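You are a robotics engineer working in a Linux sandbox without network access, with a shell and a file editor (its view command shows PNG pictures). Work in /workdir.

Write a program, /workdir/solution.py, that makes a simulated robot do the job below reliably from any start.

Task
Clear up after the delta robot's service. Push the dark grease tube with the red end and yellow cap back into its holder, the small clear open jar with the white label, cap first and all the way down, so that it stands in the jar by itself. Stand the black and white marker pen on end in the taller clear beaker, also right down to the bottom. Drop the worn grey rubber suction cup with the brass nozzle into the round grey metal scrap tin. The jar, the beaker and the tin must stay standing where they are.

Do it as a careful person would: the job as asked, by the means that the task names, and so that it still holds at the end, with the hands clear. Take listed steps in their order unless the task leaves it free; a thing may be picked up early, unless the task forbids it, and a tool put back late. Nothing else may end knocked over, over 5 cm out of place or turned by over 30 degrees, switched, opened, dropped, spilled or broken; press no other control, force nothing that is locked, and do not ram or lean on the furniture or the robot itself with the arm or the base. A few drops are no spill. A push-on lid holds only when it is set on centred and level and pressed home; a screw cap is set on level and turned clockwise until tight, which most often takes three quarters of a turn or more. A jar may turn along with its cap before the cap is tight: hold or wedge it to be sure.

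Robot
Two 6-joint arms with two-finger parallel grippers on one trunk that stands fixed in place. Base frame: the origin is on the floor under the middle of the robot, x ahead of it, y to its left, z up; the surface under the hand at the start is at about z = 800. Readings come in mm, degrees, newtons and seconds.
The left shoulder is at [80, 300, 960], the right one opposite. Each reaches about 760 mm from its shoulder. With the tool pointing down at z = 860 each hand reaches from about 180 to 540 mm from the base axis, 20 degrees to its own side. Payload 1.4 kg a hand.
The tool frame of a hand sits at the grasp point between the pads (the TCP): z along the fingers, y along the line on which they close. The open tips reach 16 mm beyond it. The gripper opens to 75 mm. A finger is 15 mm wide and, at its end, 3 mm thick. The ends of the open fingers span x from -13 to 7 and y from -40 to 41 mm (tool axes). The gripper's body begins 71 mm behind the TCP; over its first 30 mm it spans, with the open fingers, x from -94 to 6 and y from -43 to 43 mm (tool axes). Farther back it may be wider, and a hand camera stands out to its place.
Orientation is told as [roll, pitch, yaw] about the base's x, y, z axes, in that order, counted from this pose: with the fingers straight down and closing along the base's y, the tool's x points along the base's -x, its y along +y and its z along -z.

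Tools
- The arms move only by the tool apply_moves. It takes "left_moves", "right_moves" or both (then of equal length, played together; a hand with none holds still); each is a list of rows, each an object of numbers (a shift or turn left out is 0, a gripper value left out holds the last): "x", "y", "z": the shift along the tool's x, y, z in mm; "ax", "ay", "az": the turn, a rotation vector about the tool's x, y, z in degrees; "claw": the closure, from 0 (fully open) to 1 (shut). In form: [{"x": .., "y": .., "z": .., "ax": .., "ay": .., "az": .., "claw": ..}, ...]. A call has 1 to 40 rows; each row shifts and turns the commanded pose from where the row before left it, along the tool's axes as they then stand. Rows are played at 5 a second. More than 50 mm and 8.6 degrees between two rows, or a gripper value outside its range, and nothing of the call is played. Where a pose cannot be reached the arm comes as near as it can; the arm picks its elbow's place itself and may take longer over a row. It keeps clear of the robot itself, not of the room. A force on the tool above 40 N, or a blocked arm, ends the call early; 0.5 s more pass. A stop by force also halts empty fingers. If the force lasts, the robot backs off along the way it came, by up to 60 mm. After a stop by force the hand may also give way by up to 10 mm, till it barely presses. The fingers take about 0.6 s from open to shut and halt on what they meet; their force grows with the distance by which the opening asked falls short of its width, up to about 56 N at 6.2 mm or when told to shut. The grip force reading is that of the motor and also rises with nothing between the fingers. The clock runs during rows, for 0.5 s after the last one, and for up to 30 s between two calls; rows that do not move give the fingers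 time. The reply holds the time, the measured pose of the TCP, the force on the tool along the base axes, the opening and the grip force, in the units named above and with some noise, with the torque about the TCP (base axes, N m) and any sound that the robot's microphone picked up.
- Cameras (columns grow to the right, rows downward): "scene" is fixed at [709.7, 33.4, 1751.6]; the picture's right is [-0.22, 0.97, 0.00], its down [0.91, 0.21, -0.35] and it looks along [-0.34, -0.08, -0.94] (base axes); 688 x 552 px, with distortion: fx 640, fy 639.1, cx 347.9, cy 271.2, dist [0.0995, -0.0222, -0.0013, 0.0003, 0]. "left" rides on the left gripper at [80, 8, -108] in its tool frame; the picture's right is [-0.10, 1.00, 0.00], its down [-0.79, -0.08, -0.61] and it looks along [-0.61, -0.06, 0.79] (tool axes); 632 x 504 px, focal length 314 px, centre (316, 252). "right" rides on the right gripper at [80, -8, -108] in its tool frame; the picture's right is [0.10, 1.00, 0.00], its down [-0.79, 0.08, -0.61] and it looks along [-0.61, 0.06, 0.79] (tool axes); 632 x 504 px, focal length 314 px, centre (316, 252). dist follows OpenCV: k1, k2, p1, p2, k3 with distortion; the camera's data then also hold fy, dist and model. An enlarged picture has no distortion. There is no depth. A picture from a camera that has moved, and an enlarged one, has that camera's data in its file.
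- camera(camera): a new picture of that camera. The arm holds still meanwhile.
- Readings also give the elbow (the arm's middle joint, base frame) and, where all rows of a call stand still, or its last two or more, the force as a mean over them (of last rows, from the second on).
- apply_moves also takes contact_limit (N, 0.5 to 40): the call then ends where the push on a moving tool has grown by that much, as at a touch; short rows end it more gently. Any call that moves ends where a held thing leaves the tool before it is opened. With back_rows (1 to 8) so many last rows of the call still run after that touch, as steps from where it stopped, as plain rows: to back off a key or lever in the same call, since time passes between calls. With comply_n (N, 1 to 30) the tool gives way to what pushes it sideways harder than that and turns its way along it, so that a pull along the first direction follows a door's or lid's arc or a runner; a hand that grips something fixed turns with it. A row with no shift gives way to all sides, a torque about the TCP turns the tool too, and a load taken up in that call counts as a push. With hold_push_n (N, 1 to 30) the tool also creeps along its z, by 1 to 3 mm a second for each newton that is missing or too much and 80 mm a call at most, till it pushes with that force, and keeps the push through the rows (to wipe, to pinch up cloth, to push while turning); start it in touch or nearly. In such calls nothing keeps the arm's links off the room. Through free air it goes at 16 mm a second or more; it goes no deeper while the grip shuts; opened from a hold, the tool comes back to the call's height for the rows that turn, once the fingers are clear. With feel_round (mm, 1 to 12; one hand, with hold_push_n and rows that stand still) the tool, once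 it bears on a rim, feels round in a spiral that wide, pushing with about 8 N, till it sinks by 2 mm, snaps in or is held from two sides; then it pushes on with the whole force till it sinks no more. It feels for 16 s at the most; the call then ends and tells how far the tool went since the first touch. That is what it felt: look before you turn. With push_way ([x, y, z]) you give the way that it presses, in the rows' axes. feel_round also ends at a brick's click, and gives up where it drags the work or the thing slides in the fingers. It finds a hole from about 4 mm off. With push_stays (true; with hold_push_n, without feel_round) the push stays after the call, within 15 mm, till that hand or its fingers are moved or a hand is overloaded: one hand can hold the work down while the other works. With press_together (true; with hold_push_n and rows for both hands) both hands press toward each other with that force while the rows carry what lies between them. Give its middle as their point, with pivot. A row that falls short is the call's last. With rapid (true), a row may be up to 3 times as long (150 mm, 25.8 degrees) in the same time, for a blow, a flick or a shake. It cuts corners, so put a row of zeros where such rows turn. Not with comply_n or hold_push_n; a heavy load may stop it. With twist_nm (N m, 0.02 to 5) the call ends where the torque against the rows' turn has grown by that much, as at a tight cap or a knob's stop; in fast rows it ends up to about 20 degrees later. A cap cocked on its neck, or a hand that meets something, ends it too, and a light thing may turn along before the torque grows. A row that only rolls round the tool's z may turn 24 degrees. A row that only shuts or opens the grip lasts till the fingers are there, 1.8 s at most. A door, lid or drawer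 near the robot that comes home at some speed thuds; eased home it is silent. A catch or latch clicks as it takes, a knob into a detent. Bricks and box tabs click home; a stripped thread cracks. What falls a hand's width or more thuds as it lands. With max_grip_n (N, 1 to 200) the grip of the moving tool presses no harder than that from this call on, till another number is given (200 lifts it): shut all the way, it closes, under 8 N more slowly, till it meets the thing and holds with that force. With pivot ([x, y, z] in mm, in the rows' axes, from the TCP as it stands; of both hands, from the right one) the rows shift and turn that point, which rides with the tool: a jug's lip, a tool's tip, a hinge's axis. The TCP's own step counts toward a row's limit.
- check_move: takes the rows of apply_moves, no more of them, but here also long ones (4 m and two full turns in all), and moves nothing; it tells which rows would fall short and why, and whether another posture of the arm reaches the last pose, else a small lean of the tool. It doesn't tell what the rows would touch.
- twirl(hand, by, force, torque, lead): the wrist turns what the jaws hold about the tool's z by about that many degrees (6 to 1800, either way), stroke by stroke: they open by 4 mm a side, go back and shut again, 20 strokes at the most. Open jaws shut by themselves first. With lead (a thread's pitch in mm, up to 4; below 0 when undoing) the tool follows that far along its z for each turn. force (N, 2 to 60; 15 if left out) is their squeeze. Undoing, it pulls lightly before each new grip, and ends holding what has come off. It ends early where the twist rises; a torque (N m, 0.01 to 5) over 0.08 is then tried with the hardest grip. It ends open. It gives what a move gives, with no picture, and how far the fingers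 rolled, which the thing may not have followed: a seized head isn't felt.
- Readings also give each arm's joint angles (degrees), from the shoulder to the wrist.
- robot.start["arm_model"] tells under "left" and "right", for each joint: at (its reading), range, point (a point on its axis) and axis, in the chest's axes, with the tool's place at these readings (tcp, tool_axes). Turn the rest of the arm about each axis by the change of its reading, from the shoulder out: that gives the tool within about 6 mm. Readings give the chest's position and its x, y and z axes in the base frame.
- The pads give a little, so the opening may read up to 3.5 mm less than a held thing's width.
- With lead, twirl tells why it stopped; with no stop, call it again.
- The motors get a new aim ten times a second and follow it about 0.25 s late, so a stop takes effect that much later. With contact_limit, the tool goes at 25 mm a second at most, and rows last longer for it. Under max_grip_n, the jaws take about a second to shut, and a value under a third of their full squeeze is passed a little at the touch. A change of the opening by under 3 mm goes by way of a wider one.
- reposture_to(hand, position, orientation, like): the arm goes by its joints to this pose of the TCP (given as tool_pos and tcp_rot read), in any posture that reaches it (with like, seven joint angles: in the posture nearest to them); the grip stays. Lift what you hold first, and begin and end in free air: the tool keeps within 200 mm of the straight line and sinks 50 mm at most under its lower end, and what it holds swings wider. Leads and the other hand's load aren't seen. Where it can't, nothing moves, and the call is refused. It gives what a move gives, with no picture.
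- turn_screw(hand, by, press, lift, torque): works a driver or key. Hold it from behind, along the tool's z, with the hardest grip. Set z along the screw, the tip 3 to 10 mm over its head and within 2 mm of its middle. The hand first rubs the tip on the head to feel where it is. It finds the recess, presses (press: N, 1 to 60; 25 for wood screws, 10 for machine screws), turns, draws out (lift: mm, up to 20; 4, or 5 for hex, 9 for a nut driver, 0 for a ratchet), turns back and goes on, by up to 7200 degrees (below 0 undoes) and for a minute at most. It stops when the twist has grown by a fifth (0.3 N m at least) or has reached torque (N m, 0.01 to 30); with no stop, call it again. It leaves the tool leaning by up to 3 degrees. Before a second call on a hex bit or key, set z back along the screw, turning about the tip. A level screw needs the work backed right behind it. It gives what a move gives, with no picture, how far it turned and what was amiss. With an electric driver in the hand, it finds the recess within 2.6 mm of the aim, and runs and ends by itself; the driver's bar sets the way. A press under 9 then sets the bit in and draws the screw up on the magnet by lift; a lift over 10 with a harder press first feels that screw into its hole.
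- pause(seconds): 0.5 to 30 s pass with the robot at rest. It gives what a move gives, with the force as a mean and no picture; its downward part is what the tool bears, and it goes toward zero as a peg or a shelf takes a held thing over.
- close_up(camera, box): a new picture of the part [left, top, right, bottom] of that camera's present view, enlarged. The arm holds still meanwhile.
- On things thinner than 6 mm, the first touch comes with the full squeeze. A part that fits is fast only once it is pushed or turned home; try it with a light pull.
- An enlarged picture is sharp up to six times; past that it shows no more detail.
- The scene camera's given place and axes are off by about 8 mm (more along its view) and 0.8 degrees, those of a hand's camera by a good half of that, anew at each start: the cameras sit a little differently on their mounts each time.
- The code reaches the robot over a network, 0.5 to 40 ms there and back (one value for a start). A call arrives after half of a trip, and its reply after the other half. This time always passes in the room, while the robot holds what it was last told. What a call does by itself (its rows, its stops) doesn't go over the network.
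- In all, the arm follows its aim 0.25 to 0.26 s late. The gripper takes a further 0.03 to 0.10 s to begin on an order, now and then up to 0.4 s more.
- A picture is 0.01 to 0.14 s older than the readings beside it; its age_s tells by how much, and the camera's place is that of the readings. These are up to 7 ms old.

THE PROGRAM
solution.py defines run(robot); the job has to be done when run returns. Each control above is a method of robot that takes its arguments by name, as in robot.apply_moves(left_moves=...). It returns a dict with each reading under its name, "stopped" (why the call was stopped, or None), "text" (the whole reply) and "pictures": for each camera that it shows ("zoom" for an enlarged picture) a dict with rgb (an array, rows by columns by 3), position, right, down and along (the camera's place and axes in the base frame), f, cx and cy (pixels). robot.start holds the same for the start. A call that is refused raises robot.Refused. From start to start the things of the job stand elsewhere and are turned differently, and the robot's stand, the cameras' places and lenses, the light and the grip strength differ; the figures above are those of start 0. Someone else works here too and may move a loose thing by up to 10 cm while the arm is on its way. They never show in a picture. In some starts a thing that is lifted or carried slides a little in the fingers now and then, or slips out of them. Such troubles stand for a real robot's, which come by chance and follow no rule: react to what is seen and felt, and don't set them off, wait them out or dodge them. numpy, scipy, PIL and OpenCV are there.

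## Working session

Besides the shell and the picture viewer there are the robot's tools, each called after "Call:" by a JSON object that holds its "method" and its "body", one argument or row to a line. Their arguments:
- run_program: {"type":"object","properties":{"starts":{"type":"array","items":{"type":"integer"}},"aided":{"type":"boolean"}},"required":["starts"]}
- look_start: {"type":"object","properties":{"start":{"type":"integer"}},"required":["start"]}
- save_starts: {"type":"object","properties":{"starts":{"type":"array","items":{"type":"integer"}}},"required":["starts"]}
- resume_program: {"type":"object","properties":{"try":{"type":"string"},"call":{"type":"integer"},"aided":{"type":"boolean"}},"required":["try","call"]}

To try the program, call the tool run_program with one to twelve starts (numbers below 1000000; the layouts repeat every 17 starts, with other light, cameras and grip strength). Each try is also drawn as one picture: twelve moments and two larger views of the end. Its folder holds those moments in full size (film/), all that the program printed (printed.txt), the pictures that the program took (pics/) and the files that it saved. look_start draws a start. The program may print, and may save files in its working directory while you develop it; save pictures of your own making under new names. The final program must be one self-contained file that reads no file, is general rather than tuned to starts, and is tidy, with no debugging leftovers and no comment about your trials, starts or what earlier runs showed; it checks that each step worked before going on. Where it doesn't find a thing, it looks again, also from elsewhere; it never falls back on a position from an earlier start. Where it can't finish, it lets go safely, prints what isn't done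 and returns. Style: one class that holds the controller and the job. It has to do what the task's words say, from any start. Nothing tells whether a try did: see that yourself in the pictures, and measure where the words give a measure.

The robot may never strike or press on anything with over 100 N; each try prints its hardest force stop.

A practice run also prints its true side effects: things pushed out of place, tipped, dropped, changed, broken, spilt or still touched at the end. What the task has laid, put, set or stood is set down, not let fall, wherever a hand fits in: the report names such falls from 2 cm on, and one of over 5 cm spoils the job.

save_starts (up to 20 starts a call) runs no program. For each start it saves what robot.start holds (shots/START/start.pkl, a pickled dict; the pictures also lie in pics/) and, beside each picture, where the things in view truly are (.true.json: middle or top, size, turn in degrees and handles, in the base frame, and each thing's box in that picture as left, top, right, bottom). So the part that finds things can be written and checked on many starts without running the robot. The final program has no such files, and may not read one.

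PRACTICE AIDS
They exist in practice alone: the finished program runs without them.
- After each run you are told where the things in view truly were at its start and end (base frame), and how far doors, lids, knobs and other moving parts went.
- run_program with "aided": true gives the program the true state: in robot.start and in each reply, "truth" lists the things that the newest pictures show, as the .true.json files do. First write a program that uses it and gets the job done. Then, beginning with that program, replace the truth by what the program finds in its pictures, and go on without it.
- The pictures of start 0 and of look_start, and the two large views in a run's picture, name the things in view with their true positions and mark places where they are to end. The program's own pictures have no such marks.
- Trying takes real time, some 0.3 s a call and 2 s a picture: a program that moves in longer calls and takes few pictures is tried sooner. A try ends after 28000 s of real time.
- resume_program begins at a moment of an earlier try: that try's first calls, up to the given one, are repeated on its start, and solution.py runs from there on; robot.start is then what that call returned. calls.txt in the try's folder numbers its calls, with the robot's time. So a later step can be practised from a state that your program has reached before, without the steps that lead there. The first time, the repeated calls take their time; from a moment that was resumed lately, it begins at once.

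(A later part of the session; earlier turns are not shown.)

```bash
cd /workdir && sed -n 1,420p solution.py
```

```text
"""Stands the grease tube in its jar and the marker pen in the beaker, and drops the suction cup into the scrap tin.

Things are found by matching the edges of their shapes in the pictures. One Kalman filter holds their poses
together with the errors of the cameras and the arms. Grasps, set-down poses and paths are chosen by reach and
clearance. Each thing is checked in the fingers on its way and in its holder afterwards, and is tried anew if need be.
Lengths are in mm, angles in degrees, poses are 4 x 4 matrices.
"""
from contextlib import suppress
from functools import lru_cache
from itertools import islice
from types import SimpleNamespace as Record

import cv2
import numpy as np
from scipy.spatial.transform import Rotation

TABLE = 800.0
WORKSPACE = ((245, 830), (-400, 400))
HANDS = {"left": 1, "right": -1}
HOLDERS = {"tube": "jar", "pen": "beaker", "cup": "tin"}
FLOOR = 4.0  # The thickness of a holder's floor.
FULL_GAP = 75.0
HAND_CAMERA = (84, 0, -113)  # The middle of its housing, in the tool frame.
UP = np.array([0.0, 0.0, 1.0])
DOWNWARD = np.diag([-1.0, 1.0, -1.0])

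# Solids round their own z: (z, half width, half thickness, paint from here on).
SHAPES = {
    "tube": [(0, 14.5, 14.5, "yellow"), (21.1, 14.5, 14.5, "print"), (22.1, 15.1, 15.1, "print"),
             (45, 15.4, 15.3, "print"), (65, 17.1, 13.9, "print"), (100, 21.3, 6.7, "print"), (118, 22, 2.6, "print"),
             (129.3, 22.6, 1.3, "red"), (150, 23.8, 0.7, "red")],
    "pen": [(0, 7.1, 7.1, "black"), (3, 9, 9, "black"), (48.7, 8.8, 8.8, "white"), (48.8, 8.4, 8.4, "white"),
            (127.2, 8.2, 8.2, "black"), (135, 8, 8, "black")],
    "cup": [(0, 26, 26, "grey"), (1, 26, 26, "grey"), (9, 15, 15, "grey"), (15.3, 20, 20, "grey"), (22, 15, 15, "grey"),
            (27.2, 19.5, 19.5, "grey"), (34, 11, 11, "grey"), (36.5, 11, 11, "grey"), (36.6, 6.1, 6.1, "yellow"),
            (46, 5.8, 5.8, "yellow")],
    "jar": [(0, 33, 33, "glass"), (8, 36, 36, "glass"), (42, 36, 36, "glass"), (54, 27.5, 27.5, "glass"),
            (68, 27.5, 27.5, "glass")],
    "beaker": [(0, 30.7, 30.7, "glass"), (99.5, 38, 38, "glass")],
    "tin": [(0, 44.1, 44.1, "grey"), (60, 44.4, 44.4, "grey")],
}
# The jar's red ring and the edge of the tin's light floor, as (radius, height).
JAR_RING, TIN_FLOOR = (29.1, 52.5), (39.5, 1)
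# How high the wall of each holder hides what is behind it.
OPAQUE_WALL = {"jar": 50, "beaker": 0, "tin": 60}
# The outline of a finger as its own camera sees it: x, y beyond the pad, z in the tool frame.
FINGER = np.array([[8.5, 21.9, -52.2], [7.9, 12.9, -29.0], [7.2, 7.0, -13.0], [6.9, 2.4, 14.5], [5.9, 0.0, 14.7],
                   [-4.0, -0.2, 14.0], [-16.7, -0.4, -1.4], [-31.7, 0.7, -17.8]])
# What an edge is looked for in: darkness, redness, yellowness, a step of either sign, a red line.
DARK, RED, YELLOW, EITHER, LINE = range(5)
FAINT = (0.12, 0.05, 0.05, 0.1, 0.1)
MIX = np.array([[-1 / 3, -1 / 3, -1 / 3], [1, -1, 0], [0.3, 0.7, -1]], np.float32)
# The least score of a match that is believed.
GOOD = {"tube": 0.42, "pen": 0.55, "cup": 0.45, "jar": 0.4, "beaker": 0.54, "tin": 0.4}

# The control panel's top, with how far its case and its keys reach beyond that top's edges.
PANEL = Record(width=239, height=62, rim=7, corners=((9, 10, 2), (-17, -16, 14)))
# The map on which the trays are marked.
MAP_CORNER, MAP_SHAPE, MAP_CELL, TRAY_HEIGHT = np.array([320, -200]), (130, 200), 4, 32
# The arms keep out of the table's far corners, beyond this x and y, which the cameras do not watch.
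FAR_CORNER = 430

LINK_MASSES = (0, 1.4, 1.0, 0.45, 0.4, 0.7)
# Mean and deviation of each arm's errors: its camera's mount, its foot, its joints' zeros, their give under
# the arm's weight (degrees for each N m), and the play of the tool, which changes as the arm moves.
ARM_ERRORS = {
    "mount": (np.zeros(6), [2.7, 2.7, 6, 0.35, 0.35, 0.35]),
    "foot": ([0, 0, 0, 0, -0.5, 0], [6, 6, 6, 0.7, 0.7, 0.6]),
    "zeros": (np.zeros(6), [0.3, 0.8, 1.7, 1.7, 1.7, 1.7]),
    "give": ([0, 0.04, 0.06, 0.2, 0.65, 0], [0.01, 0.1, 0.12, 0.3, 0.45, 0.4]),
    "play": (np.zeros(6), [2, 2, 2, 0.25, 0.25, 0.25]),
}
# Deviations of the scene camera's pose, and of a held thing's pose after a grasp and after a slide.
SCENE_ERRORS, HELD_DOUBT, SLID_DOUBT = (9, 9, 18, 0.9, 0.9, 0.9), (2, 1, 2, 2, 3, 2), (7, 1.5, 7, 2, 6, 2)

# Where along its axis a thing may be held, and with what force.
HOLDS = {"tube": (105,), "pen": (18, 117), "cup": (30, 21)}
CRAMPED_HOLDS = {"tube": (12, 45, 75), "pen": (10, 25, 45, 68, 90, 110, 125), "cup": (21, 30)}
SQUEEZE = {"tube": 25, "pen": 30, "cup": 25}
# How a thing may lean and how far over its holder's floor it may be let go, and how much the fingers then open.
LEANS = {"tube": (0,), "pen": (-15, -7, 0, 7, 15), "cup": range(-110, 31, 10)}
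DROPS = {"tube": (0,), "pen": (0,), "cup": (12, 22, 34, 46, 60)}
RELEASE = {"tube": 30, "pen": 24, "cup": 14}
# Where an approach begins: short of a grasp, and over a holder's rim. How far a thing is pushed home.
STANDOFF, HOVER, PRESS = 70, 40, 6
ATTEMPTS = 8


# Poses

def unit(v):
    return v / (np.linalg.norm(v, axis=-1, keepdims=True) + 1e-12)


def frame(turn=np.eye(3), place=(0, 0, 0)):
    pose = np.zeros(np.broadcast_shapes(np.shape(turn)[:-2], np.shape(place)[:-1]) + (4, 4))
    pose[..., :3, :3], pose[..., :3, 3], pose[..., 3, 3] = turn, place, 1
    return pose


def turned(vectors):
    """The poses that turn by these rotation vectors."""
    matrices = Rotation.from_rotvec(np.reshape(vectors, (-1, 3)), degrees=True).as_matrix()
    return frame(matrices.reshape(np.shape(vectors)[:-1] + (3, 3)))


def about(axis, degrees):
    return turned(np.multiply.outer(degrees, np.eye(3)["xyz".index(axis)]))


def shifted(vectors):
    return frame(place=vectors)


def twist(v):
    """The pose of a shift and a rotation vector."""
    return shifted(v[..., :3]) @ turned(v[..., 3:])


def untwist(pose):
    turn = Rotation.from_matrix(pose[..., :3, :3].reshape(-1, 3, 3)).as_rotvec(degrees=True)
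    return np.concatenate([pose[..., :3, 3], turn.reshape(pose.shape[:-2] + (3,))], -1)


def inv(pose):
    return np.linalg.inv(pose)


def apply(pose, points):
    points = np.asarray(points, float)
    if points.ndim == 1:
        return pose[..., :3, :3] @ points + pose[..., :3, 3]
    return points @ np.swapaxes(pose[..., :3, :3], -1, -2) + pose[..., None, :3, 3]


def around(point, motion):
    """The motion, made about a point instead of the origin."""
    return shifted(point) @ motion @ shifted(-point)


def pointing(heading, pitch):
    """The tool with its fingers closing level, leaning by pitch from straight down towards heading."""
    return about("z", heading) @ about("y", -np.asarray(pitch, float)) @ frame(DOWNWARD)


def between(start, end, shares):
    """Poses on the straight way from start to end."""
    return start @ twist(np.multiply.outer(shares, untwist(inv(start) @ end)))


def bearing(v):
    return np.degrees(np.arctan2(v[1], v[0]))


def apart(a, b):
    """The distance and the angle between poses."""
    step = untwist(inv(a) @ b)
    return np.linalg.norm(step[..., :3], axis=-1), np.linalg.norm(step[..., 3:], axis=-1)


def way_along(path):
    """The way covered up to each pose of a path; a degree counts as 5 mm."""
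    shifts, angles = apart(path[:-1], path[1:])
    return np.r_[0, np.cumsum(np.maximum(shifts, 5 * angles) + 1e-6)]


def paced(path, way, pace):
    """Poses along a path that are about pace apart, and closer together at both ends."""
    ramp = np.minimum(np.arange(1, way[-1] // pace + 3), 2.5)
    marks = np.cumsum(np.minimum(ramp, ramp[::-1]))
    places = np.interp(marks / marks[-1] * way[-1], way, np.arange(len(way)))
    before = np.minimum(places.astype(int), len(way) - 2)
    return path[before] @ twist((places - before)[:, None] * untwist(inv(path[before]) @ path[before + 1]))


# Shapes

@lru_cache
def profile(name):
    """The heights, half widths and half thicknesses of a shape."""
    return np.array([row[:3] for row in SHAPES[name]], float).T


def length(name):
    return SHAPES[name][-1][0]


def middle(name):
    """The point that a thing is turned about; for the fingers it lies between the pads."""
    return UP * (length(name) / 2 if name in SHAPES else -10)


def extent(name):
    """The radius of the ball round a thing's middle that holds it."""
    z, wide, _ = profile(name)
    return np.hypot(z - z[-1] / 2, wide).max()


def circle(z, wide, thick, count):
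    """Points on an ellipse round z and their tangents."""
    a = np.arange(count) * 2 * np.pi / count
    return (np.c_[wide * np.cos(a), thick * np.sin(a), np.full(count, z)],
            unit(np.c_[-wide * np.sin(a), thick * np.cos(a), np.zeros(count)]))


def march(name, eye, points, step):
    """Walks through a shape along the rays from eye: distance, height and radius as a share of the shape's."""
    z, wide, thick = profile(name)
    rays = unit(points - eye)
    far = ((middle(name) - eye) * rays).sum(1)[:, None] + np.arange(-extent(name), extent(name), step)
    x, y, h = (eye[i] + rays[:, i, None] * far for i in range(3))
    radius = np.hypot(x / np.interp(h, z, wide), y / np.interp(h, z, thick))
    return far, h, np.where((h >= 0) & (h <= z[-1]), radius, np.inf)


def paint_seen(name, eye, points):
    """The row of SHAPES that the rays from eye through the points meet first, or -1."""
    _, h, radius = march(name, eye, points, 0.8)
    first = h[np.arange(len(h)), (radius <= 1).argmax(1)]
    return np.where(radius.min(1) <= 1, np.searchsorted(profile(name)[0], first, "right") - 1, -1)


def hides(name, eye, points):
    """Which of the points a thing hides from eye, all in its own axes."""
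    if name == "panel":
        return (distance_to_panel(np.linspace(eye, points, 60)) == 0).any(0)
    far, h, radius = march(name, eye, points, 2.0)
    solid = (radius <= 1) & (far < np.linalg.norm(points - eye, axis=1)[:, None] - 2)
    if name in OPAQUE_WALL:
        solid &= (radius > 0.93) & (h < OPAQUE_WALL[name])
    return solid.any(1)


def distance_to(name, points):
    """How far points, given in a thing's axes, are from it; a holder counts as its wall."""
    z, wide, thick = profile(name)
    x, y, h = np.abs(points[..., 0]), points[..., 1], points[..., 2]
    nearest = np.inf
    for offset in (-12, 0, 12) if name in ("cup", "jar") else (0,):
        level = np.clip(h + offset, 0, z[-1])
        radius = np.interp(level, z, thick)
        beside = np.hypot(np.maximum(x - np.interp(level, z, wide - thick), 0), y) - radius
        nearest = np.minimum(nearest, np.hypot(beside if name in OPAQUE_WALL else np.maximum(beside, 0), h - level))
    return nearest


def filling(name):
    """Balls (x, y, z, radius) that roughly fill a thing."""
    z, wide, thick = profile(name)
    heights = np.linspace(10, z[-1] - 8, int(z[-1] / 14))
    radii = np.maximum(np.interp(heights, z, thick), 19 if name == "cup" else 6)
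    sides = np.maximum(np.interp(heights, z, wide) - radii, 0)
    return np.unique(np.concatenate([np.c_[way * sides, 0 * sides, heights, radii] for way in (1, -1)]) + 0.0, axis=0)


def lowest(name, pose):
    """The height of a thing's lowest point."""
    rings = np.concatenate([circle(*row, 16)[0] for row in profile(name).T])
    return apply(pose, rings)[..., 2].min(-1)


def resting(name):
    """The poses in which a thing may rest on the table, with its middle over the origin."""
    standing, lying = np.eye(4)[None], about("z", np.arange(0, 360, 6 if name == "pen" else 10))
    poses = {"tube": [about("z", np.arange(0, 180, 20)), lying @ about("x", 96)],
             "pen": [lying @ about("x", 90), np.stack([np.eye(4), about("x", 180)])],
             "cup": [standing, lying[::2] @ about("x", 103)]}.get(name, [standing])
    poses = [group @ shifted(-middle(name)) for group in poses]
    return [shifted(np.outer(TABLE - lowest(name, group), UP)) @ group for group in poses]


def settled(name, pose):
    """The pose put down on the table, and upright if it nearly is."""
    if abs(pose[2, 2]) > 0.95:
        pose = shifted(pose[:3, 3]) @ about("z", bearing(pose[:3, 0])) @ about("x", 0 if pose[2, 2] > 0 else 180)
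    return shifted(UP * (TABLE - lowest(name, pose))) @ pose


# Edges

def edge_kind(a, b):
    """How the edge between two paints shows: its kind, and +1 or -1 for the side that has more of it."""
    order = (("yellow", YELLOW), ("red", RED), ("black", DARK), ("grey", DARK), ("glass", DARK), ("print", EITHER))
    for paint, kind in order:
        if a != b and paint in (a, b) and {a, b} != {"red", "print"}:
            return kind, 1 if a == paint else -1
    return (EITHER, 1) if {a, b} == {"white", None} else (-1, 0)


def edges_of(name, points, across, kinds):
    """Edge points with their normals and kinds, weighted so that a rare kind counts for more."""
    weights = np.bincount(kinds)[kinds] ** -0.5 * np.where(kinds == EITHER, 0.7, 1)
    return Record(points=points, across=across, kinds=kinds, weights=weights / weights.sum(),
                  floor=0.2 if name == "beaker" else 1)


@lru_cache(8192)
def outline(name, eye):
    """The edges of a thing as seen from eye, in its own axes."""
    eye = np.array(eye)
    if name == "fingers":
        lines = [(FINGER + [0, FULL_GAP / 2, 0]) * [1, side, 1] for side in (1, -1)]
        lines = np.stack([lines[0], lines[1][::-1]])
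        along = np.repeat(np.diff(lines, axis=1).reshape(-1, 3), 4, 0)
        points = np.repeat(lines[:, :-1].reshape(-1, 3), 4, 0) + along * (np.arange(len(along))[:, None] % 4 + 0.5) / 4
        return edges_of(name, points, unit(np.cross(along, points - eye)), np.full(len(points), DARK))
    if name == "jar":
        points, tangents = circle(JAR_RING[1], JAR_RING[0], JAR_RING[0], 60)
        return edges_of(name, points, unit(np.cross(tangents, points - eye)), np.full(60, LINE))
    z, wide, thick = profile(name)
    parts = [circle(*row, int(12 + row[1] * 1.2)) for row in zip(z, wide, thick)]
    for i in np.flatnonzero(np.diff(z) > 3):
        low, tangents = circle(z[i], wide[i], thick[i], 180)
        along = circle(z[i + 1], wide[i + 1], thick[i + 1], 180)[0] - low
        count = int(np.ceil((z[i + 1] - z[i]) / 6))
        for share in (np.arange(count) + 0.5) / count:
            points = low + share * along
            facing = (np.cross(tangents, along) * (eye - points)).sum(1) > 0
            limb = facing != np.roll(facing, 1)
            parts.append((points[limb], unit(along[limb])))
    points, tangents = (np.concatenate(part) for part in zip(*parts))
    across = unit(np.cross(tangents, points - eye))
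    paints = [row[3] for row in SHAPES[name]] + [None]
    sides = [paint_seen(name, eye, points + way * across) for way in (0.7, -0.7)]
    kinds, signs = np.array([edge_kind(paints[a], paints[b]) for a, b in zip(*sides)]).T
    if name in OPAQUE_WALL:
        rim = (points[:, 2] == z[-1]) & (kinds < 0)
        kinds[rim], signs[rim] = EITHER, 1
    if name == "tin":
        floor, tangents = circle(TIN_FLOOR[1], TIN_FLOOR[0], TIN_FLOOR[0], 60)
        seen = ~hides(name, eye, floor)
        points, across = np.r_[points, floor[seen]], np.r_[across, unit(np.cross(floor - eye, tangents))[seen]]
        kinds, signs = np.r_[kinds, np.full(seen.sum(), DARK)], np.r_[signs, np.ones(seen.sum())]
    spots = np.round(unit(points - eye) * np.linalg.norm(eye - middle(name)) / 2)
    keep = np.flatnonzero(kinds >= 0)
    keep = keep[np.unique(np.c_[spots, kinds][keep], axis=0, return_index=True)[1]]
    return edges_of(name, points[keep], (across * signs[:, None])[keep], kinds[keep])


def edges_seen(name, pose, rounding, others=()):
    """The outline of a thing at a pose in the camera's axes; what other things (name, pose) hide gets no weight."""
    eye = inv(pose)[:3, 3] - middle(name)
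    step = 2 ** np.round(np.log2(np.linalg.norm(eye) * rounding))
    edges = outline(name, tuple(np.round(eye / step) * step + middle(name)))
    weights = edges.weights.copy()
    for other, place in others:
        weights[hides(other, inv(place)[:3, 3], apply(inv(place) @ pose, edges.points))] = 0
    return Record(**{**vars(edges), "weights": weights})


# Pictures

def make_view(picture):
    """A picture, scaled so that plain light surfaces read 1, with its camera and a mask of what is free to see."""
    rgb = picture["rgb"].astype(np.float32)
    sample = rgb[::4, ::4].reshape(-1, 3)
    tint = np.log(sample[:, ::2] + 8) - np.log(sample[:, 1:2] + 8)
    plain = sample[(np.abs(tint).max(1) < 0.25) & (sample[:, 1] > np.percentile(sample[:, 1], 55))]
    rgb /= np.median(plain, axis=0) if len(plain) > 50 else rgb.mean() + 1
    free = np.zeros(rgb.shape[:2], np.uint8)
    free[3:-3, 3:-3] = 1
    axes = Rotation.from_matrix(np.c_[picture["right"], picture["down"], picture["along"]]).as_matrix()
    return Record(rgb=rgb, free=free, given=frame(axes, picture["position"]), f=picture["f"], cx=picture["cx"],
                  fy=picture.get("fy", picture["f"]), cy=picture["cy"], dist=picture.get("dist", np.zeros(5)))


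def pixels(view, points):
    """Where points, given in the camera's axes, lie in its picture."""
    depth = np.maximum(points[..., 2], 1e-3)
    x, y = points[..., 0] / depth, points[..., 1] / depth
    k1, k2, p1, p2, k3 = view.dist
    r = np.minimum(x * x + y * y, 2.0)
    gain = 1 + r * (k1 + r * (k2 + r * k3))
    x, y = x * gain + 2 * p1 * x * y + p2 * (r + 2 * x * x), y * gain + p1 * (r + 2 * y * y) + 2 * p2 * x * y
    return np.clip(np.stack([view.f * x + view.cx - 0.5, view.fy * y + view.cy - 0.5], -1), -9000, 9000)


def cover(view, balls, margin):
    """Marks what the hull of these balls, given in the camera's axes, hides."""
    ways = unit(np.array(np.meshgrid(*[(-1, 0, 1)] * 3)).reshape(3, -1).T)
    points = (balls[:, None, :3] + (balls[:, None, 3:] + margin) * ways).reshape(-1, 3)
    points = points[points[:, 2] > 10]
    if len(points):
        cv2.fillConvexPoly(view.free, cv2.convexHull(pixels(view, points).astype(np.int32)), 0)


def facing_sheet(centre):
    """A sheet through a point in the camera's axes, square to the line of sight."""
    z = unit(centre)
    x = unit(np.cross([0, 1, 0], z))
    return frame(np.c_[x, np.cross(z, x), z], centre)


def cut_out(view, sheet, half, grain):
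    """The picture laid on a square sheet (a pose in the camera's axes), grain mm to a pixel, with its slopes."""
    size = int(half / grain)
    ticks = np.arange(-size, size + 1) * grain
    x, y = np.meshgrid(ticks, ticks)
    where = pixels(view, apply(sheet, np.stack([x, y, 0 * x], -1))).astype(np.float32)
    dense = np.clip(np.linalg.norm(where[size, size + 1] - where[size, size]), 0.1, 10)
    source = cv2.GaussianBlur(view.rgb, (0, 0), 0.45 * dense) if dense > 1.3 else view.rgb
    blur = max(1.0, 1.0 / dense)
    rgb = cv2.remap(source, where, None, cv2.INTER_CUBIC, borderMode=cv2.BORDER_REPLICATE)
    rgb = cv2.GaussianBlur(rgb, (0, 0), blur * 0.8)
    level = cv2.GaussianBlur(rgb.mean(2), (0, 0), 6 * blur) + 0.15
    mixed = rgb @ MIX.T
    dx, dy = (cv2.Sobel(mixed, cv2.CV_32F, *order) * (blur * 0.4) / level[..., None] for order in ((1, 0), (0, 1)))
    width = max(blur * 0.7, 1.0 / grain)
    red = cv2.GaussianBlur(mixed[..., RED], (0, 0), width)
    bends = [cv2.Sobel(red, cv2.CV_32F, *order) * (width ** 2 * -1.5) / level for order in ((2, 0), (1, 1), (0, 2))]
    return Record(rgb=rgb, free=cv2.remap(view.free, where, None, cv2.INTER_NEAREST), dx=dx, dy=dy, bends=bends,
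                  sheet=sheet, grain=grain, size=size, blur=blur, maps={})


def on_sheet(sheet, points):
    """Where points, given in the camera's axes, appear on a sheet."""
    back = inv(sheet)
    eye = back[:3, 3]
    rays = apply(back, points) - eye
    return eye[:2] - rays[..., :2] * eye[2] / rays[..., 2:]
```

```bash
cd /workdir && sed -n 420,900p solution.py
```

```text
    return eye[:2] - rays[..., :2] * eye[2] / rays[..., 2:]


def drawn(patch, pose, edges):
    """The places and the normals of edges in a patch."""
    points, across = apply(pose, edges.points), edges.across @ pose[:3, :3].T
    along = np.cross(unit(points), across)
    spots, ahead, aside = on_sheet(patch.sheet, np.stack([points, points + along, points + across]))
    normals = unit(ahead - spots)[:, ::-1] * [1, -1]
    return spots / patch.grain + patch.size, normals * np.sign((normals * (aside - spots)).sum(1))[:, None]


def response(patch, kind, nx, ny, floor, pick=lambda image: image):
    """How strong an edge of this kind and normal is, and how well it fits, from 0 to 1."""
    if kind == LINE:
        xx, xy, yy = (pick(image) for image in patch.bends)
        strength = xx * nx * nx + 2 * xy * nx * ny + yy * ny * ny
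        total = np.abs(xx + yy) + np.abs(xx + yy - strength)
    else:
        dx, dy = (pick(image[..., kind % EITHER]) for image in (patch.dx, patch.dy))
        strength, total = dx * nx + dy * ny, np.hypot(dx, dy)
        strength = np.abs(strength) if kind == EITHER else strength
    aligned = np.clip(strength / (total + 1e-6), 0, 1) ** 4
    return strength, aligned * total ** 2 / (total ** 2 + (floor * FAINT[kind]) ** 2)


def slide(patch, pose, edges, reach):
    """Slides edges over a patch by up to reach; gives the best score and its shift along the sheet."""
    spots, normals = drawn(patch, pose, edges)
    ways = np.round(np.arctan2(normals[:, 1], normals[:, 0]) / (np.pi / 8)).astype(int) % 16
    reach = int(reach / patch.grain)
    total = np.zeros((2 * reach + 1, 2 * reach + 1), np.float32)
    inside = (np.abs(spots - patch.size).max(1) < patch.size - reach) & (edges.weights > 0)
    rows = np.c_[np.round(spots), ways, edges.kinds][inside].astype(int).tolist()
    for (x, y, way, kind), weight in zip(rows, edges.weights[inside].tolist()):
        key = kind, way, edges.floor
        if key not in patch.maps:
            fit = response(patch, kind, float(np.cos(way * np.pi / 8)), float(np.sin(way * np.pi / 8)), edges.floor)[1]
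            patch.maps[key] = np.where(patch.free > 0, cv2.dilate(fit, np.ones((2, 2))), 0.25).astype(np.float32)
        total += weight * patch.maps[key][y - reach:y + reach + 1, x - reach:x + reach + 1]
    y, x = np.unravel_index(total.argmax(), total.shape)
    return total[y, x] + 0.25 * edges.weights[~inside].sum(), np.array([x - reach, y - reach, 0]) * patch.grain


def trace(patch, pose, edges, reach):
    """Looks for each edge within reach; gives the planes through the camera that hold it, its fit and its weight."""
    spots, normals = drawn(patch, pose, edges)
    reach = max(reach / patch.grain, 1.5 * patch.blur)
    steps = np.linspace(-reach, reach, 2 * int(reach * 2) + 1)
    where = (spots[:, None] + steps[:, None] * normals[:, None]).astype(np.float32)
    strength, fit = np.zeros((2,) + where.shape[:2])
    for kind in set(edges.kinds):
        own = edges.kinds == kind
        strength[own], fit[own] = response(patch, kind, normals[own, :1], normals[own, 1:], edges.floor,
                                           lambda image: cv2.remap(image, where[own], None, cv2.INTER_LINEAR))
    free = cv2.remap(patch.free, where, None, cv2.INTER_NEAREST)[:, len(steps) // 2]
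    left, centre, right = strength[:, :-2], strength[:, 1:-1], strength[:, 2:]
    peaks = ((centre >= left) & (centre > right)) * fit[:, 1:-1]
    best = (peaks * np.sqrt(np.abs(centre)) / (1 + (steps[1:-1] / reach) ** 2)).argmax(1)
    left, centre, right, peaks = (a[np.arange(len(best)), best] for a in (left, centre, right, peaks))
    fraction = np.clip(0.5 * (right - left) / (2 * centre - left - right + 1e-9), -1, 1)
    found = spots + (steps[best + 1] + (steps[1] - steps[0]) * fraction)[:, None] * normals
    ends = [apply(patch.sheet, np.c_[(p - patch.size) * patch.grain, np.zeros(len(p))])
            for p in (found, found + normals[:, ::-1] * [1, -1])]
    return unit(np.cross(*ends)), peaks, edges.weights * free


def own_axes(name, pose, deviations):
    """The covariance, in a thing's own axes, of deviations along and about the axes that its pose is given in."""
    axes = np.kron(np.eye(2), pose[:3, :3])
    doubt = axes.T * np.square(deviations) @ axes
    if name != "tube":
        doubt[5], doubt[:, 5], doubt[5, 5] = 0, 0, 0.01
    return doubt


def sight_doubt(name, pose):
    """The covariance of a thing's apparent distance from a camera, which its size tells only roughly."""
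    sight = np.r_[0.02 * (inv(pose)[:3, 3] - middle(name)), 0, 0, 0]
    return np.outer(sight, sight)


def match(view, name, expected, doubt, others=()):
    """Fits a thing near its expected pose in the camera's axes, within doubt (a covariance about its middle).

    Gives the pose, how firmly the edges hold it and which way they pull, the share of them in sight and their score.
    """
    centre = middle(name)
    spot = apply(expected, centre)
    if spot[2] < 30 or np.abs(pixels(view, spot) / view.free.shape[::-1] - 0.5).max() > 0.75:
        return Record(seen=0, score=0)
    sheet = facing_sheet(spot)
    aside = sheet[:3, :2].T @ expected[:3, :3]
    edges = edges_seen(name, expected, 0.05, others)
    spots = on_sheet(sheet, apply(expected, edges.points))
    size = min(np.abs(spots).max() * 1.15 + 10, 180)
    reach = min(3 * np.sqrt(np.linalg.eigvalsh(aside @ doubt[:3, :3] @ aside.T).max()) + 3, 110)
    patch = cut_out(view, sheet, size + reach, 1.5)
    firmness = np.linalg.inv(doubt)

    def posed(change):
        return expected @ around(centre, twist(change))

    draws = np.random.default_rng(0).standard_normal((12, 6)) @ np.linalg.cholesky(doubt).T
    draws[:, :3] -= draws[:, :3] @ aside.T @ aside
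    smear = np.percentile(np.abs(on_sheet(sheet, apply(posed(draws), edges.points)) - spots), 90)
    change, scale = np.zeros(6), 1.0
    while True:
        tried = []
        for guess in change + scale * np.r_[np.zeros((1, 6)), draws, -draws][:25 if smear * scale > 1.5 else 1]:
            pose = posed(guess)
            score, shift = slide(patch, pose, edges if smear < 8 else edges_seen(name, pose, 0.15, others), reach)
            guess[:3] += shift[:2] @ aside * np.linalg.norm(apply(pose, centre)) / np.linalg.norm(spot)
            tried.append((score - 0.002 * min(guess @ firmness @ guess, 50), guess))
        change, scale, reach = max(tried, key=lambda entry: entry[0])[1], scale * 0.45, min(reach, 4 + smear * scale)
        if smear * scale < 1.5:
            break

    pose = posed(change)
    noise = max(0.5, 0.6 * np.linalg.norm(spot) / view.f)
    patch = cut_out(view, facing_sheet(apply(pose, centre)), size, 0.6)
    for reach in (3, 2, 1.5, 1.2):
        edges = edges_seen(name, pose, 0.02, others)
        planes, fit, weights = trace(patch, pose, edges, reach)
        for _ in range(3):
            misses, normals = (apply(pose, edges.points) * planes).sum(1), planes @ pose[:3, :3]
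            slopes = np.c_[normals, np.radians(np.cross(edges.points - centre, normals))]
            trust = 12 * weights * fit ** 2 / (noise ** 2 + (misses / reach * 1.5) ** 2)
            held_by, pull = slopes.T * trust @ slopes, -slopes.T @ (trust * misses)
            change = untwist(around(-centre, inv(expected) @ pose))
            step = np.linalg.solve(held_by + firmness, pull - firmness @ change)
            pose = pose @ around(centre, twist(step))
    score = (weights * fit / (1 + (misses / (2 * noise)) ** 4)).sum() / (weights.sum() + 0.03)
    return Record(pose=pose, firmness=held_by, pull=pull - held_by @ step, seen=weights.sum(), score=score)


def tray_coloured(rgb):
    red, green, blue = np.moveaxis(rgb, -1, 0)
    return (red > 1.6 * green + 0.05) | (blue > 1.12 * green + 0.05)


def is_tray(view, name, pose):
    """Whether a match at this pose in the camera's axes shows a tray's colour where the thing has none."""
    z, wide, thick = profile(name)
    heights = np.linspace(2, z[-1] - 2, 24)
    rings = zip(heights, 0.6 * np.interp(heights, z, wide), 0.6 * np.interp(heights, z, thick))
    points = np.concatenate([circle(*ring, 6)[0] for ring in rings])
    plain = np.array([row[3] != "red" for row in SHAPES[name]])[paint_seen(name, inv(pose)[:3, 3], points)]
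    where = pixels(view, apply(pose, points)).astype(np.float32)[None]
    return (tray_coloured(cv2.remap(view.rgb, where, None, cv2.INTER_LINEAR)[0]) & plain).mean() > 0.18


def sweep(view, camera, name, poses):
    """Tries a thing in these resting poses all over the workspace; yields the places, best first."""
    (near, far), (right, left) = WORKSPACE
    height = poses[0, 2, 3] + poses[0, 2, 2] * length(name) / 2
    sheet = inv(camera) @ shifted([(near + far) / 2, (right + left) / 2, height])
    patch = cut_out(view, sheet, (left - right) / 2 + 200, 2.0)
    relief = np.abs(apply(poses[0], outline(name, (300, 300, 900)).points)[:, 2] - height).max()
    reach = np.clip(3 * (camera[2, 3] - height) / (relief + 1), 15, 100)
    found = []
    for x in np.arange(near + reach, far + reach, 2 * reach):
        for y in np.arange(right + reach, left + reach, 2 * reach):
            cell = np.round(on_sheet(sheet, apply(inv(camera), [x, y, height])) / patch.grain).astype(int) + patch.size
            span = int(reach / patch.grain)
            if patch.free[cell[1] - span:cell[1] + span, cell[0] - span:cell[0] + span].any():
                for pose in inv(camera) @ shifted([x, y, 0]) @ poses:
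                    score, shift = slide(patch, pose, edges_seen(name, pose, 0.15), reach + 2)
                    found.append((score, shifted(shift) @ camera @ pose))
    places = []
    for _, pose in sorted(found, key=lambda entry: -entry[0]):
        spot = apply(pose, middle(name))
        if sum(np.linalg.norm(spot - apply(other, middle(name))) < 25 for other in places) < min(len(poses), 2):
            places.append(pose)
            yield pose


# Arms

def motions(arm, angles):
    """How each link has moved from where the arm's model has it, at these joint angles."""
    links = around(arm.points, turned((angles - arm.at)[..., None] * arm.axes))
    for joint in range(1, 6):
        links[..., joint, :, :] = links[..., joint - 1, :, :] @ links[..., joint, :, :]
    return links


def tool_at(arm, angles):
    return motions(arm, angles)[..., 5, :, :] @ arm.tool


def make_arm(model, chest):
    """The six real joints of an arm, restated with the tool straight down so that all axes lie along the base's."""
    at, limits, points, axes = (np.delete(np.array(model[key], float), 2, 0)
                                for key in ("at", "range", "point", "axis"))
    axes_of_tool = Rotation.from_matrix(np.transpose(model["tool_axes"])).as_matrix()
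    arm = Record(at=at, points=points + chest, axes=unit(axes), tool=frame(axes_of_tool, np.add(model["tcp"], chest)))
    square = np.array([0, 30, 90, 60, 90, 0.0])
    links = motions(arm, square)
    points = apply(links, arm.points[:, None])[:, 0]
    points[4:] = points[5, 0], points[0, 1], points[4, 2]
    return Record(at=square, points=points, axes=np.round((links[:, :3, :3] @ arm.axes[..., None])[..., 0]),
                  tool=links[5] @ arm.tool, limits=limits)


def solve(arm, poses):
    """The joint angles, elbow up, that bring the tool to these poses."""
    motion = poses @ inv(arm.tool)
    wrist = apply(motion, arm.points[5]) - arm.points[0]
    swing = np.degrees(np.arctan2(wrist[..., 1], wrist[..., 0]))
    rest = about("z", -swing) @ motion
    tip = np.arctan2(rest[..., 0, 2], rest[..., 2, 2])
    side, roll = -np.arcsin(np.clip(rest[..., 1, 2], -1, 1)), np.arctan2(rest[..., 1, 0], rest[..., 1, 1])
    flat = (arm.points - arm.points[0]) @ [1, 0, 1j]
    upper, fore, last = np.diff(flat[1:5])
    span = np.hypot(wrist[..., 0], wrist[..., 1]) + 1j * wrist[..., 2] - last * np.exp(-1j * tip) - flat[1]
    bend = np.arccos(np.clip((abs(span) ** 2 - abs(upper) ** 2 - abs(fore) ** 2) / (2 * abs(upper * fore)), -1, 1))
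    elbow = bend + np.angle(fore / upper)
    shoulder = np.angle((upper + fore * np.exp(-1j * elbow)) / span)
    turns = np.stack([np.radians(swing), shoulder, elbow, tip - shoulder - elbow, side, roll], -1)
    return arm.at + np.degrees(turns) * arm.axes.sum(1)


def slack(arm, angles):
    """How many degrees are left to the nearest joint limit or to a nearly straight elbow."""
    straight = angles[..., 2] - arm.at[2] - np.degrees(np.angle(np.divide(*np.diff(arm.points[3:0:-1] @ [1, 0, 1j]))))
    return np.minimum(np.minimum(angles - arm.limits[:, 0], arm.limits[:, 1] - angles).min(-1), (straight - 15) / 2)


def torques(arm, angles):
    """The torque of the arm's own weight on each joint, in N m."""
    links = motions(arm, angles)
    hand = apply(arm.tool, [-40, 0, -85])
    centres = np.r_[arm.points[:1], (arm.points[1:3] + arm.points[2:4]) / 2, arm.points[4:], [hand]]
    centres, points = (apply(links, p[:, None])[:, 0] / 1000 for p in (centres, arm.points))
    weights = np.outer(LINK_MASSES, -9.81 * UP)
    return np.array([np.cross(centres[j:] - points[j], weights[j:]).sum(0) @ links[j, :3, :3] @ arm.axes[j]
                     for j in range(6)])


def hand_parts(gap):
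    """The convex parts of a hand in its tool frame, each as balls (x, y, z, radius)."""
    parts = []
    for side in (1, -1):
        rods = [np.linspace((tip, 3, 13, 3), (root, 12, -60, 12), 8)
                for tip, root in ((4, -5), (0, -28), (-2, -50), (-3, -72))]
        parts.append((np.concatenate(rods) + [0, gap / 2, 0, 0]) * [1, side, 1, 1])
    body = [(x, y, -88, 20) for x in (-13, -44, -74) for y in (-32, 0, 32)]
    motor, stalk = [(-44, 0, -125, 35), (-44, 0, -167, 38)], np.linspace((5, 0, -128, 11), (62, 0, -118, 11), 4)
    return parts + [np.array(part, float) for part in (body, motor, stalk, [(*HAND_CAMERA, 20)])]


def placed(pose, balls):
    """Balls (x, y, z, radius) moved by a pose."""
    centres = apply(pose, balls[..., :3])
    return np.concatenate([centres, np.broadcast_to(balls[..., 3:], centres.shape[:-1] + (1,))], -1)


def arm_parts(arm, angles, gap):
    """The convex parts of an arm and its hand in the base frame."""
    links = motions(arm, angles)
    parts = [placed(links[..., 5, :, :] @ arm.tool, part) for part in hand_parts(gap)]
    for joint, count in ((1, 5), (2, 7), (3, 2)):
        rod = np.c_[np.linspace(arm.points[joint], arm.points[joint + 1], count), np.full(count, 40)]
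        parts.append(placed(links[..., joint, :, :], rod))
    return parts


# Grasps

def headings_for(name, pose):
    """The headings from which level fingers can close on a thing."""
    if abs(pose[2, 2]) < 0.8:
        return bearing(pose[:3, 2]) + np.arange(0, 360, 15 if name == "cup" else 180)
    return bearing(pose[:3, 0]) + np.arange(0, 360, 90) if name == "tube" else np.arange(0, 360, 15)


def grasp_pose(name, pose, heading, pitch, roll, hold):
    """The tool round a thing, hold mm along its axis, with the fingertips just off what it rests on."""
    spot = apply(pose, np.multiply.outer(hold, UP))
    tool = shifted(spot) @ about("z", heading) @ about("x", roll) @ pointing(0, pitch)
    tips = apply(tool, [[6, 0, 15], [-4, 0, 15]])[..., 2].min(-1) - abs(tool[..., 2, 1]) * profile(name)[1].max() * 0.8
    return backed(tool, np.maximum(max(lowest(name, pose), TABLE) + 2 - tips, 0) / -tool[..., 2, 2])


def width_in(name, held):
    """The width between the pads of a thing that lies at this pose in the tool frame."""
    z, wide, thick = profile(name)
    back = inv(held)
    wide, thick = (np.interp(back[2, 3], z, half) for half in (wide, thick))
    return 42.0 if name == "cup" else 2 * np.hypot(wide * back[0, 1], thick * back[1, 1])


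def backed(pose, distance):
    return pose @ shifted(np.multiply.outer(distance, -UP))


def raised(pose, height):
    return shifted(np.multiply.outer(height, UP)) @ pose


def withdrawn(tool):
    return raised(backed(tool, 55), 12)


def centred(name, held):
    """A thing's pose in the tool frame once the fingers have drawn it squarely between them."""
    if name == "cup":
        return shifted([0, -apply(held, middle(name))[1], 0]) @ held
    crossing = apply(held, UP * inv(held)[2, 3])
    squared = turned(np.degrees(np.cross(held[:3, 2], unit(held[:3, 2] * [1, 0, 1]))))
    return shifted([0, -crossing[1], 0]) @ around(crossing, squared) @ held


def foot_of(name, held):
    """The point of a held thing that goes over the middle of its holder, and the way up from it, in the tool frame."""
    if name == "cup":
        return apply(held, middle(name)), -UP
    if name == "pen" and inv(held)[2, 3] < length(name) / 2:
        return apply(held, UP * length(name)), -held[:3, 2]
    return held[:3, 3], held[:3, 2]


def setting_pose(name, held, holder, heading, lean, drop):
    """The tool that holds a thing, leaning by lean, drop mm over the middle of its holder's floor."""
    foot, up = foot_of(name, held)
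    ahead = unit(np.cross([0, 1, 0], up))
    tool = about("z", heading) @ about("y", lean) @ frame(np.array([ahead, np.cross(up, ahead), up]))
    place = holder[:3, 3] - apply(tool, foot)
    place[..., 2] = holder[2, 3] + FLOOR + drop - lowest(name, tool @ held)
    return shifted(place) @ tool


def poses_inside(name, holder):
    """The poses that the tube or the pen may take in its holder, and the deviations round them."""
    if name == "tube":
        poses, deviations = about("z", np.arange(0, 180, 30)), (4, 4, 2, 4, 4, 10)
    else:
        poses = np.r_[np.eye(4)[None], about("z", np.arange(0, 360, 45)) @ shifted([-11, 0, 3]) @ about("y", 21)]
        poses, deviations = np.r_[poses, poses @ around(middle(name), about("x", 180))], (6, 6, 2, 5, 5, 1)
    return shifted(holder[:3, 3] + UP * FLOOR) @ poses, deviations


def stands_inside(name, pose, holder):
    """Whether a thing at this pose stands on its holder's floor: the tube on its cap, the pen on either end."""
    ends = apply(pose, np.outer([0, length(name)], UP)) - holder[:3, 3]
    foot = ends[ends[:, 2].argmin() if name == "pen" else 0]
    return foot[2] < FLOOR + 15 and np.linalg.norm(foot[:2]) < profile(HOLDERS[name])[1, 0] and abs(pose[2, 2]) > 0.8


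def crowding(room):
    """The cost of little clearance."""
    return np.maximum(22 - room, 0) ** 2 / 15


def other_hand(hand):
    return "left" if hand == "right" else "right"


def grid(*choices):
    """All combinations of the choices, as one array for each."""
    return [axis.ravel() for axis in np.meshgrid(*choices)]


# Surroundings

def panel_in(view, camera):
    """The pose of the end of the control panel's dark top, found by the light rim round it."""
    sheet = inv(camera) @ shifted([600, -260, TABLE + PANEL.height])
    steps, half = np.linspace(-1, 1, 30), PANEL.width / 2
    sides = [np.c_[half * steps, 0 * steps], *(np.c_[half * side + 0 * steps, 80 * (steps - 1)] for side in (1, -1))]
    points = np.pad(np.concatenate(sides), ((0, 0), (0, 1)))
    inward = np.repeat([[0, -1, 0], [-1, 0, 0], [1, 0, 0]], len(steps), 0)
    kinds = np.full(2 * len(points), DARK)
    edges = edges_of("panel", np.r_[points, points - PANEL.rim * inward], np.r_[inward, -inward], kinds)
    patch = cut_out(view, sheet, 340, 2.0)
    fits = [(*slide(patch, sheet @ turn, edges, 160), turn) for turn in about("z", np.arange(-4, 5))]
    _, shift, turn = max(fits, key=lambda fit: fit[0])
    return camera @ sheet @ shifted(shift) @ turn


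def distance_to_panel(points):
    """How far points, given in the panel's axes, are from its case and from the field of its keys."""
    beyond = np.stack([np.abs(points[..., 0]) - PANEL.width / 2, points[..., 1], points[..., 2]], -1)
    return np.min([np.linalg.norm(np.maximum(beyond - corner, 0), axis=-1) for corner in PANEL.corners], 0)


def trays_in(view, camera, things):
    """A map of the distances to the red and blue trays."""
    view = Record(**{**vars(view), "free": cv2.erode(view.free, np.ones((7, 7)))})
    for name, pose in things.items():
        cover(view, placed(inv(camera) @ pose, filling(name)), 16)
    coloured = view.free * tray_coloured(cv2.GaussianBlur(view.rgb, (0, 0), 1))
    x, y = MAP_CORNER[:, None, None] + MAP_CELL * np.indices(MAP_SHAPE)
    where = pixels(view, apply(inv(camera), np.stack([x, y, np.full(x.shape, TABLE + TRAY_HEIGHT - 7)], -1)))
    marked = cv2.remap(coloured, where.astype(np.float32), None, cv2.INTER_NEAREST)
    marked, free = cv2.morphologyEx(marked, cv2.MORPH_OPEN, np.ones((3, 3))), np.ones(x.shape, np.uint8)
    for hull in map(cv2.convexHull, cv2.findContours(marked, cv2.RETR_EXTERNAL, cv2.CHAIN_APPROX_SIMPLE)[0]):
        if hull[:, 0, 1].min() > 5 and cv2.contourArea(hull) > 200:
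            cv2.fillConvexPoly(free, hull, 0)
    return MAP_CELL * np.clip(cv2.distanceTransform(free, cv2.DIST_L2, 5) - 1, 0, 100)


def dark_spot(view, tin):
    """The radius of the largest dark spot on the light floor of the tin, whose pose is given in the camera's axes."""
    patch = cut_out(view, tin @ shifted(UP * FLOOR), 70, 1.0)
    y, x = np.mgrid[-70:71, -70:71]
    floor = np.stack([x, y, np.full(x.shape, FLOOR)], -1).reshape(-1, 3)
    seen = (np.hypot(x, y) < 41) & (patch.free > 0) & ~hides("tin", inv(tin)[:3, 3], floor).reshape(x.shape)
    grey = patch.rgb.mean(2)
    light = np.median(grey[np.hypot(x, y) > 65]) + np.percentile(np.r_[grey[seen], 0], 90)
    dark = seen & (grey < 0.35 * light)
    _, labels, sizes, _ = cv2.connectedComponentsWithStats((~dark).astype(np.uint8))
    nozzle = sizes[labels, cv2.CC_STAT_AREA] < 300
    return cv2.distanceTransform((dark | nozzle).astype(np.uint8), cv2.DIST_L2, 5).max()


class Job:
    """The controller: what it knows of the robot and the things, how it looks and moves, and the job itself."""

    def __init__(self, robot):
        self.robot = robot
        self.troubles = RuntimeError, np.linalg.LinAlgError, robot.Refused
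        start = robot.start
        self.arms = {hand: make_arm(start["arm_model"][hand], np.array(start["chest position"])) for hand in HANDS}
        blocks = {"scene": (np.zeros(6), SCENE_ERRORS), **{name: (np.zeros(6), np.ones(6)) for name in SHAPES},
                  **{(hand, part): errors for hand in HANDS for part, errors in ARM_ERRORS.items()}}
        self.slots = {key: slice(6 * i, 6 * i + 6) for i, key in enumerate(blocks)}
        self.state = np.concatenate([mean for mean, _ in blocks.values()])
        self.doubt = np.diag(np.concatenate([deviation for _, deviation in blocks.values()]) ** 2)
        self.things, self.taken_from, self.put_away = {}, {}, set()
        self.reading, self.gap, self.last_gap, self.gripping = {}, {}, {}, {}
        self.tried = {hand: [] for hand in HANDS}
        self.panel = self.trays = None
        self.read(start)
        self.aim = dict(self.reading)
        self.lenses = {camera: make_view(picture) for camera, picture in start["pictures"].items()}
        self.mounts = {hand: inv(self.reading[hand]) @ self.lenses[hand].given for hand in HANDS}

    # What is believed

    def read(self, reply):
        """Takes in a reply's readings; what is known of a tool's play fades as it moves."""
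        for hand in HANDS:
            turn = Rotation.from_euler("xyz", reply[hand + "_tcp_rot"], degrees=True).as_matrix() @ DOWNWARD
            reading = frame(turn, reply[hand + "_tool_pos"])
            shift, angle = apart(self.reading.get(hand, reading), reading)
            kept, slot = np.exp(-shift / 150 - angle / 40), self.slots[hand, "play"]
            self.state[slot] *= kept
            self.doubt[slot] *= kept
            self.doubt[:, slot] *= kept
            self.doubt[slot, slot] += np.diag(np.square(ARM_ERRORS["play"][1])) * (1 - kept ** 2)
            self.reading[hand], self.gap[hand] = reading, reply[hand + "_finger_gap"]
            self.gripping[hand] = self.gap[hand] > 1.5 and reply[hand + "_finger_force"] > 5

    def tool(self, hand, state=None, reading=None):
        """Where the tool truly is when it reads so."""
        arm, state = self.arms[hand], self.state if state is None else state
        foot, zeros, give, play = (state[..., self.slots[hand, part]] for part in ("foot", "zeros", "give", "play"))
        angles = solve(arm, self.reading[hand] if reading is None else reading)
        bent = tool_at(arm, angles + zeros + give * torques(arm, angles))
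        return around(arm.points[0], twist(foot)) @ bent @ twist(play)

    def reading_for(self, hand, pose):
        """What the tool reads when it truly is at this pose."""
        reading = pose
        for _ in range(3):
            reading = reading @ inv(self.tool(hand, reading=reading)) @ pose
        return reading

    def camera(self, camera, state=None):
        state = self.state if state is None else state
        if camera == "scene":
            return self.lenses[camera].given @ twist(state[..., self.slots[camera]])
        return self.tool(camera, state) @ self.mounts[camera] @ twist(state[..., self.slots[camera, "mount"]])

    def pose(self, name, state=None):
        state = self.state if state is None else state
        thing = self.things[name]
        pose = thing.pose @ around(middle(name), twist(state[..., self.slots[name]]))
        return self.tool(thing.hand, state) @ pose if thing.hand else pose
```

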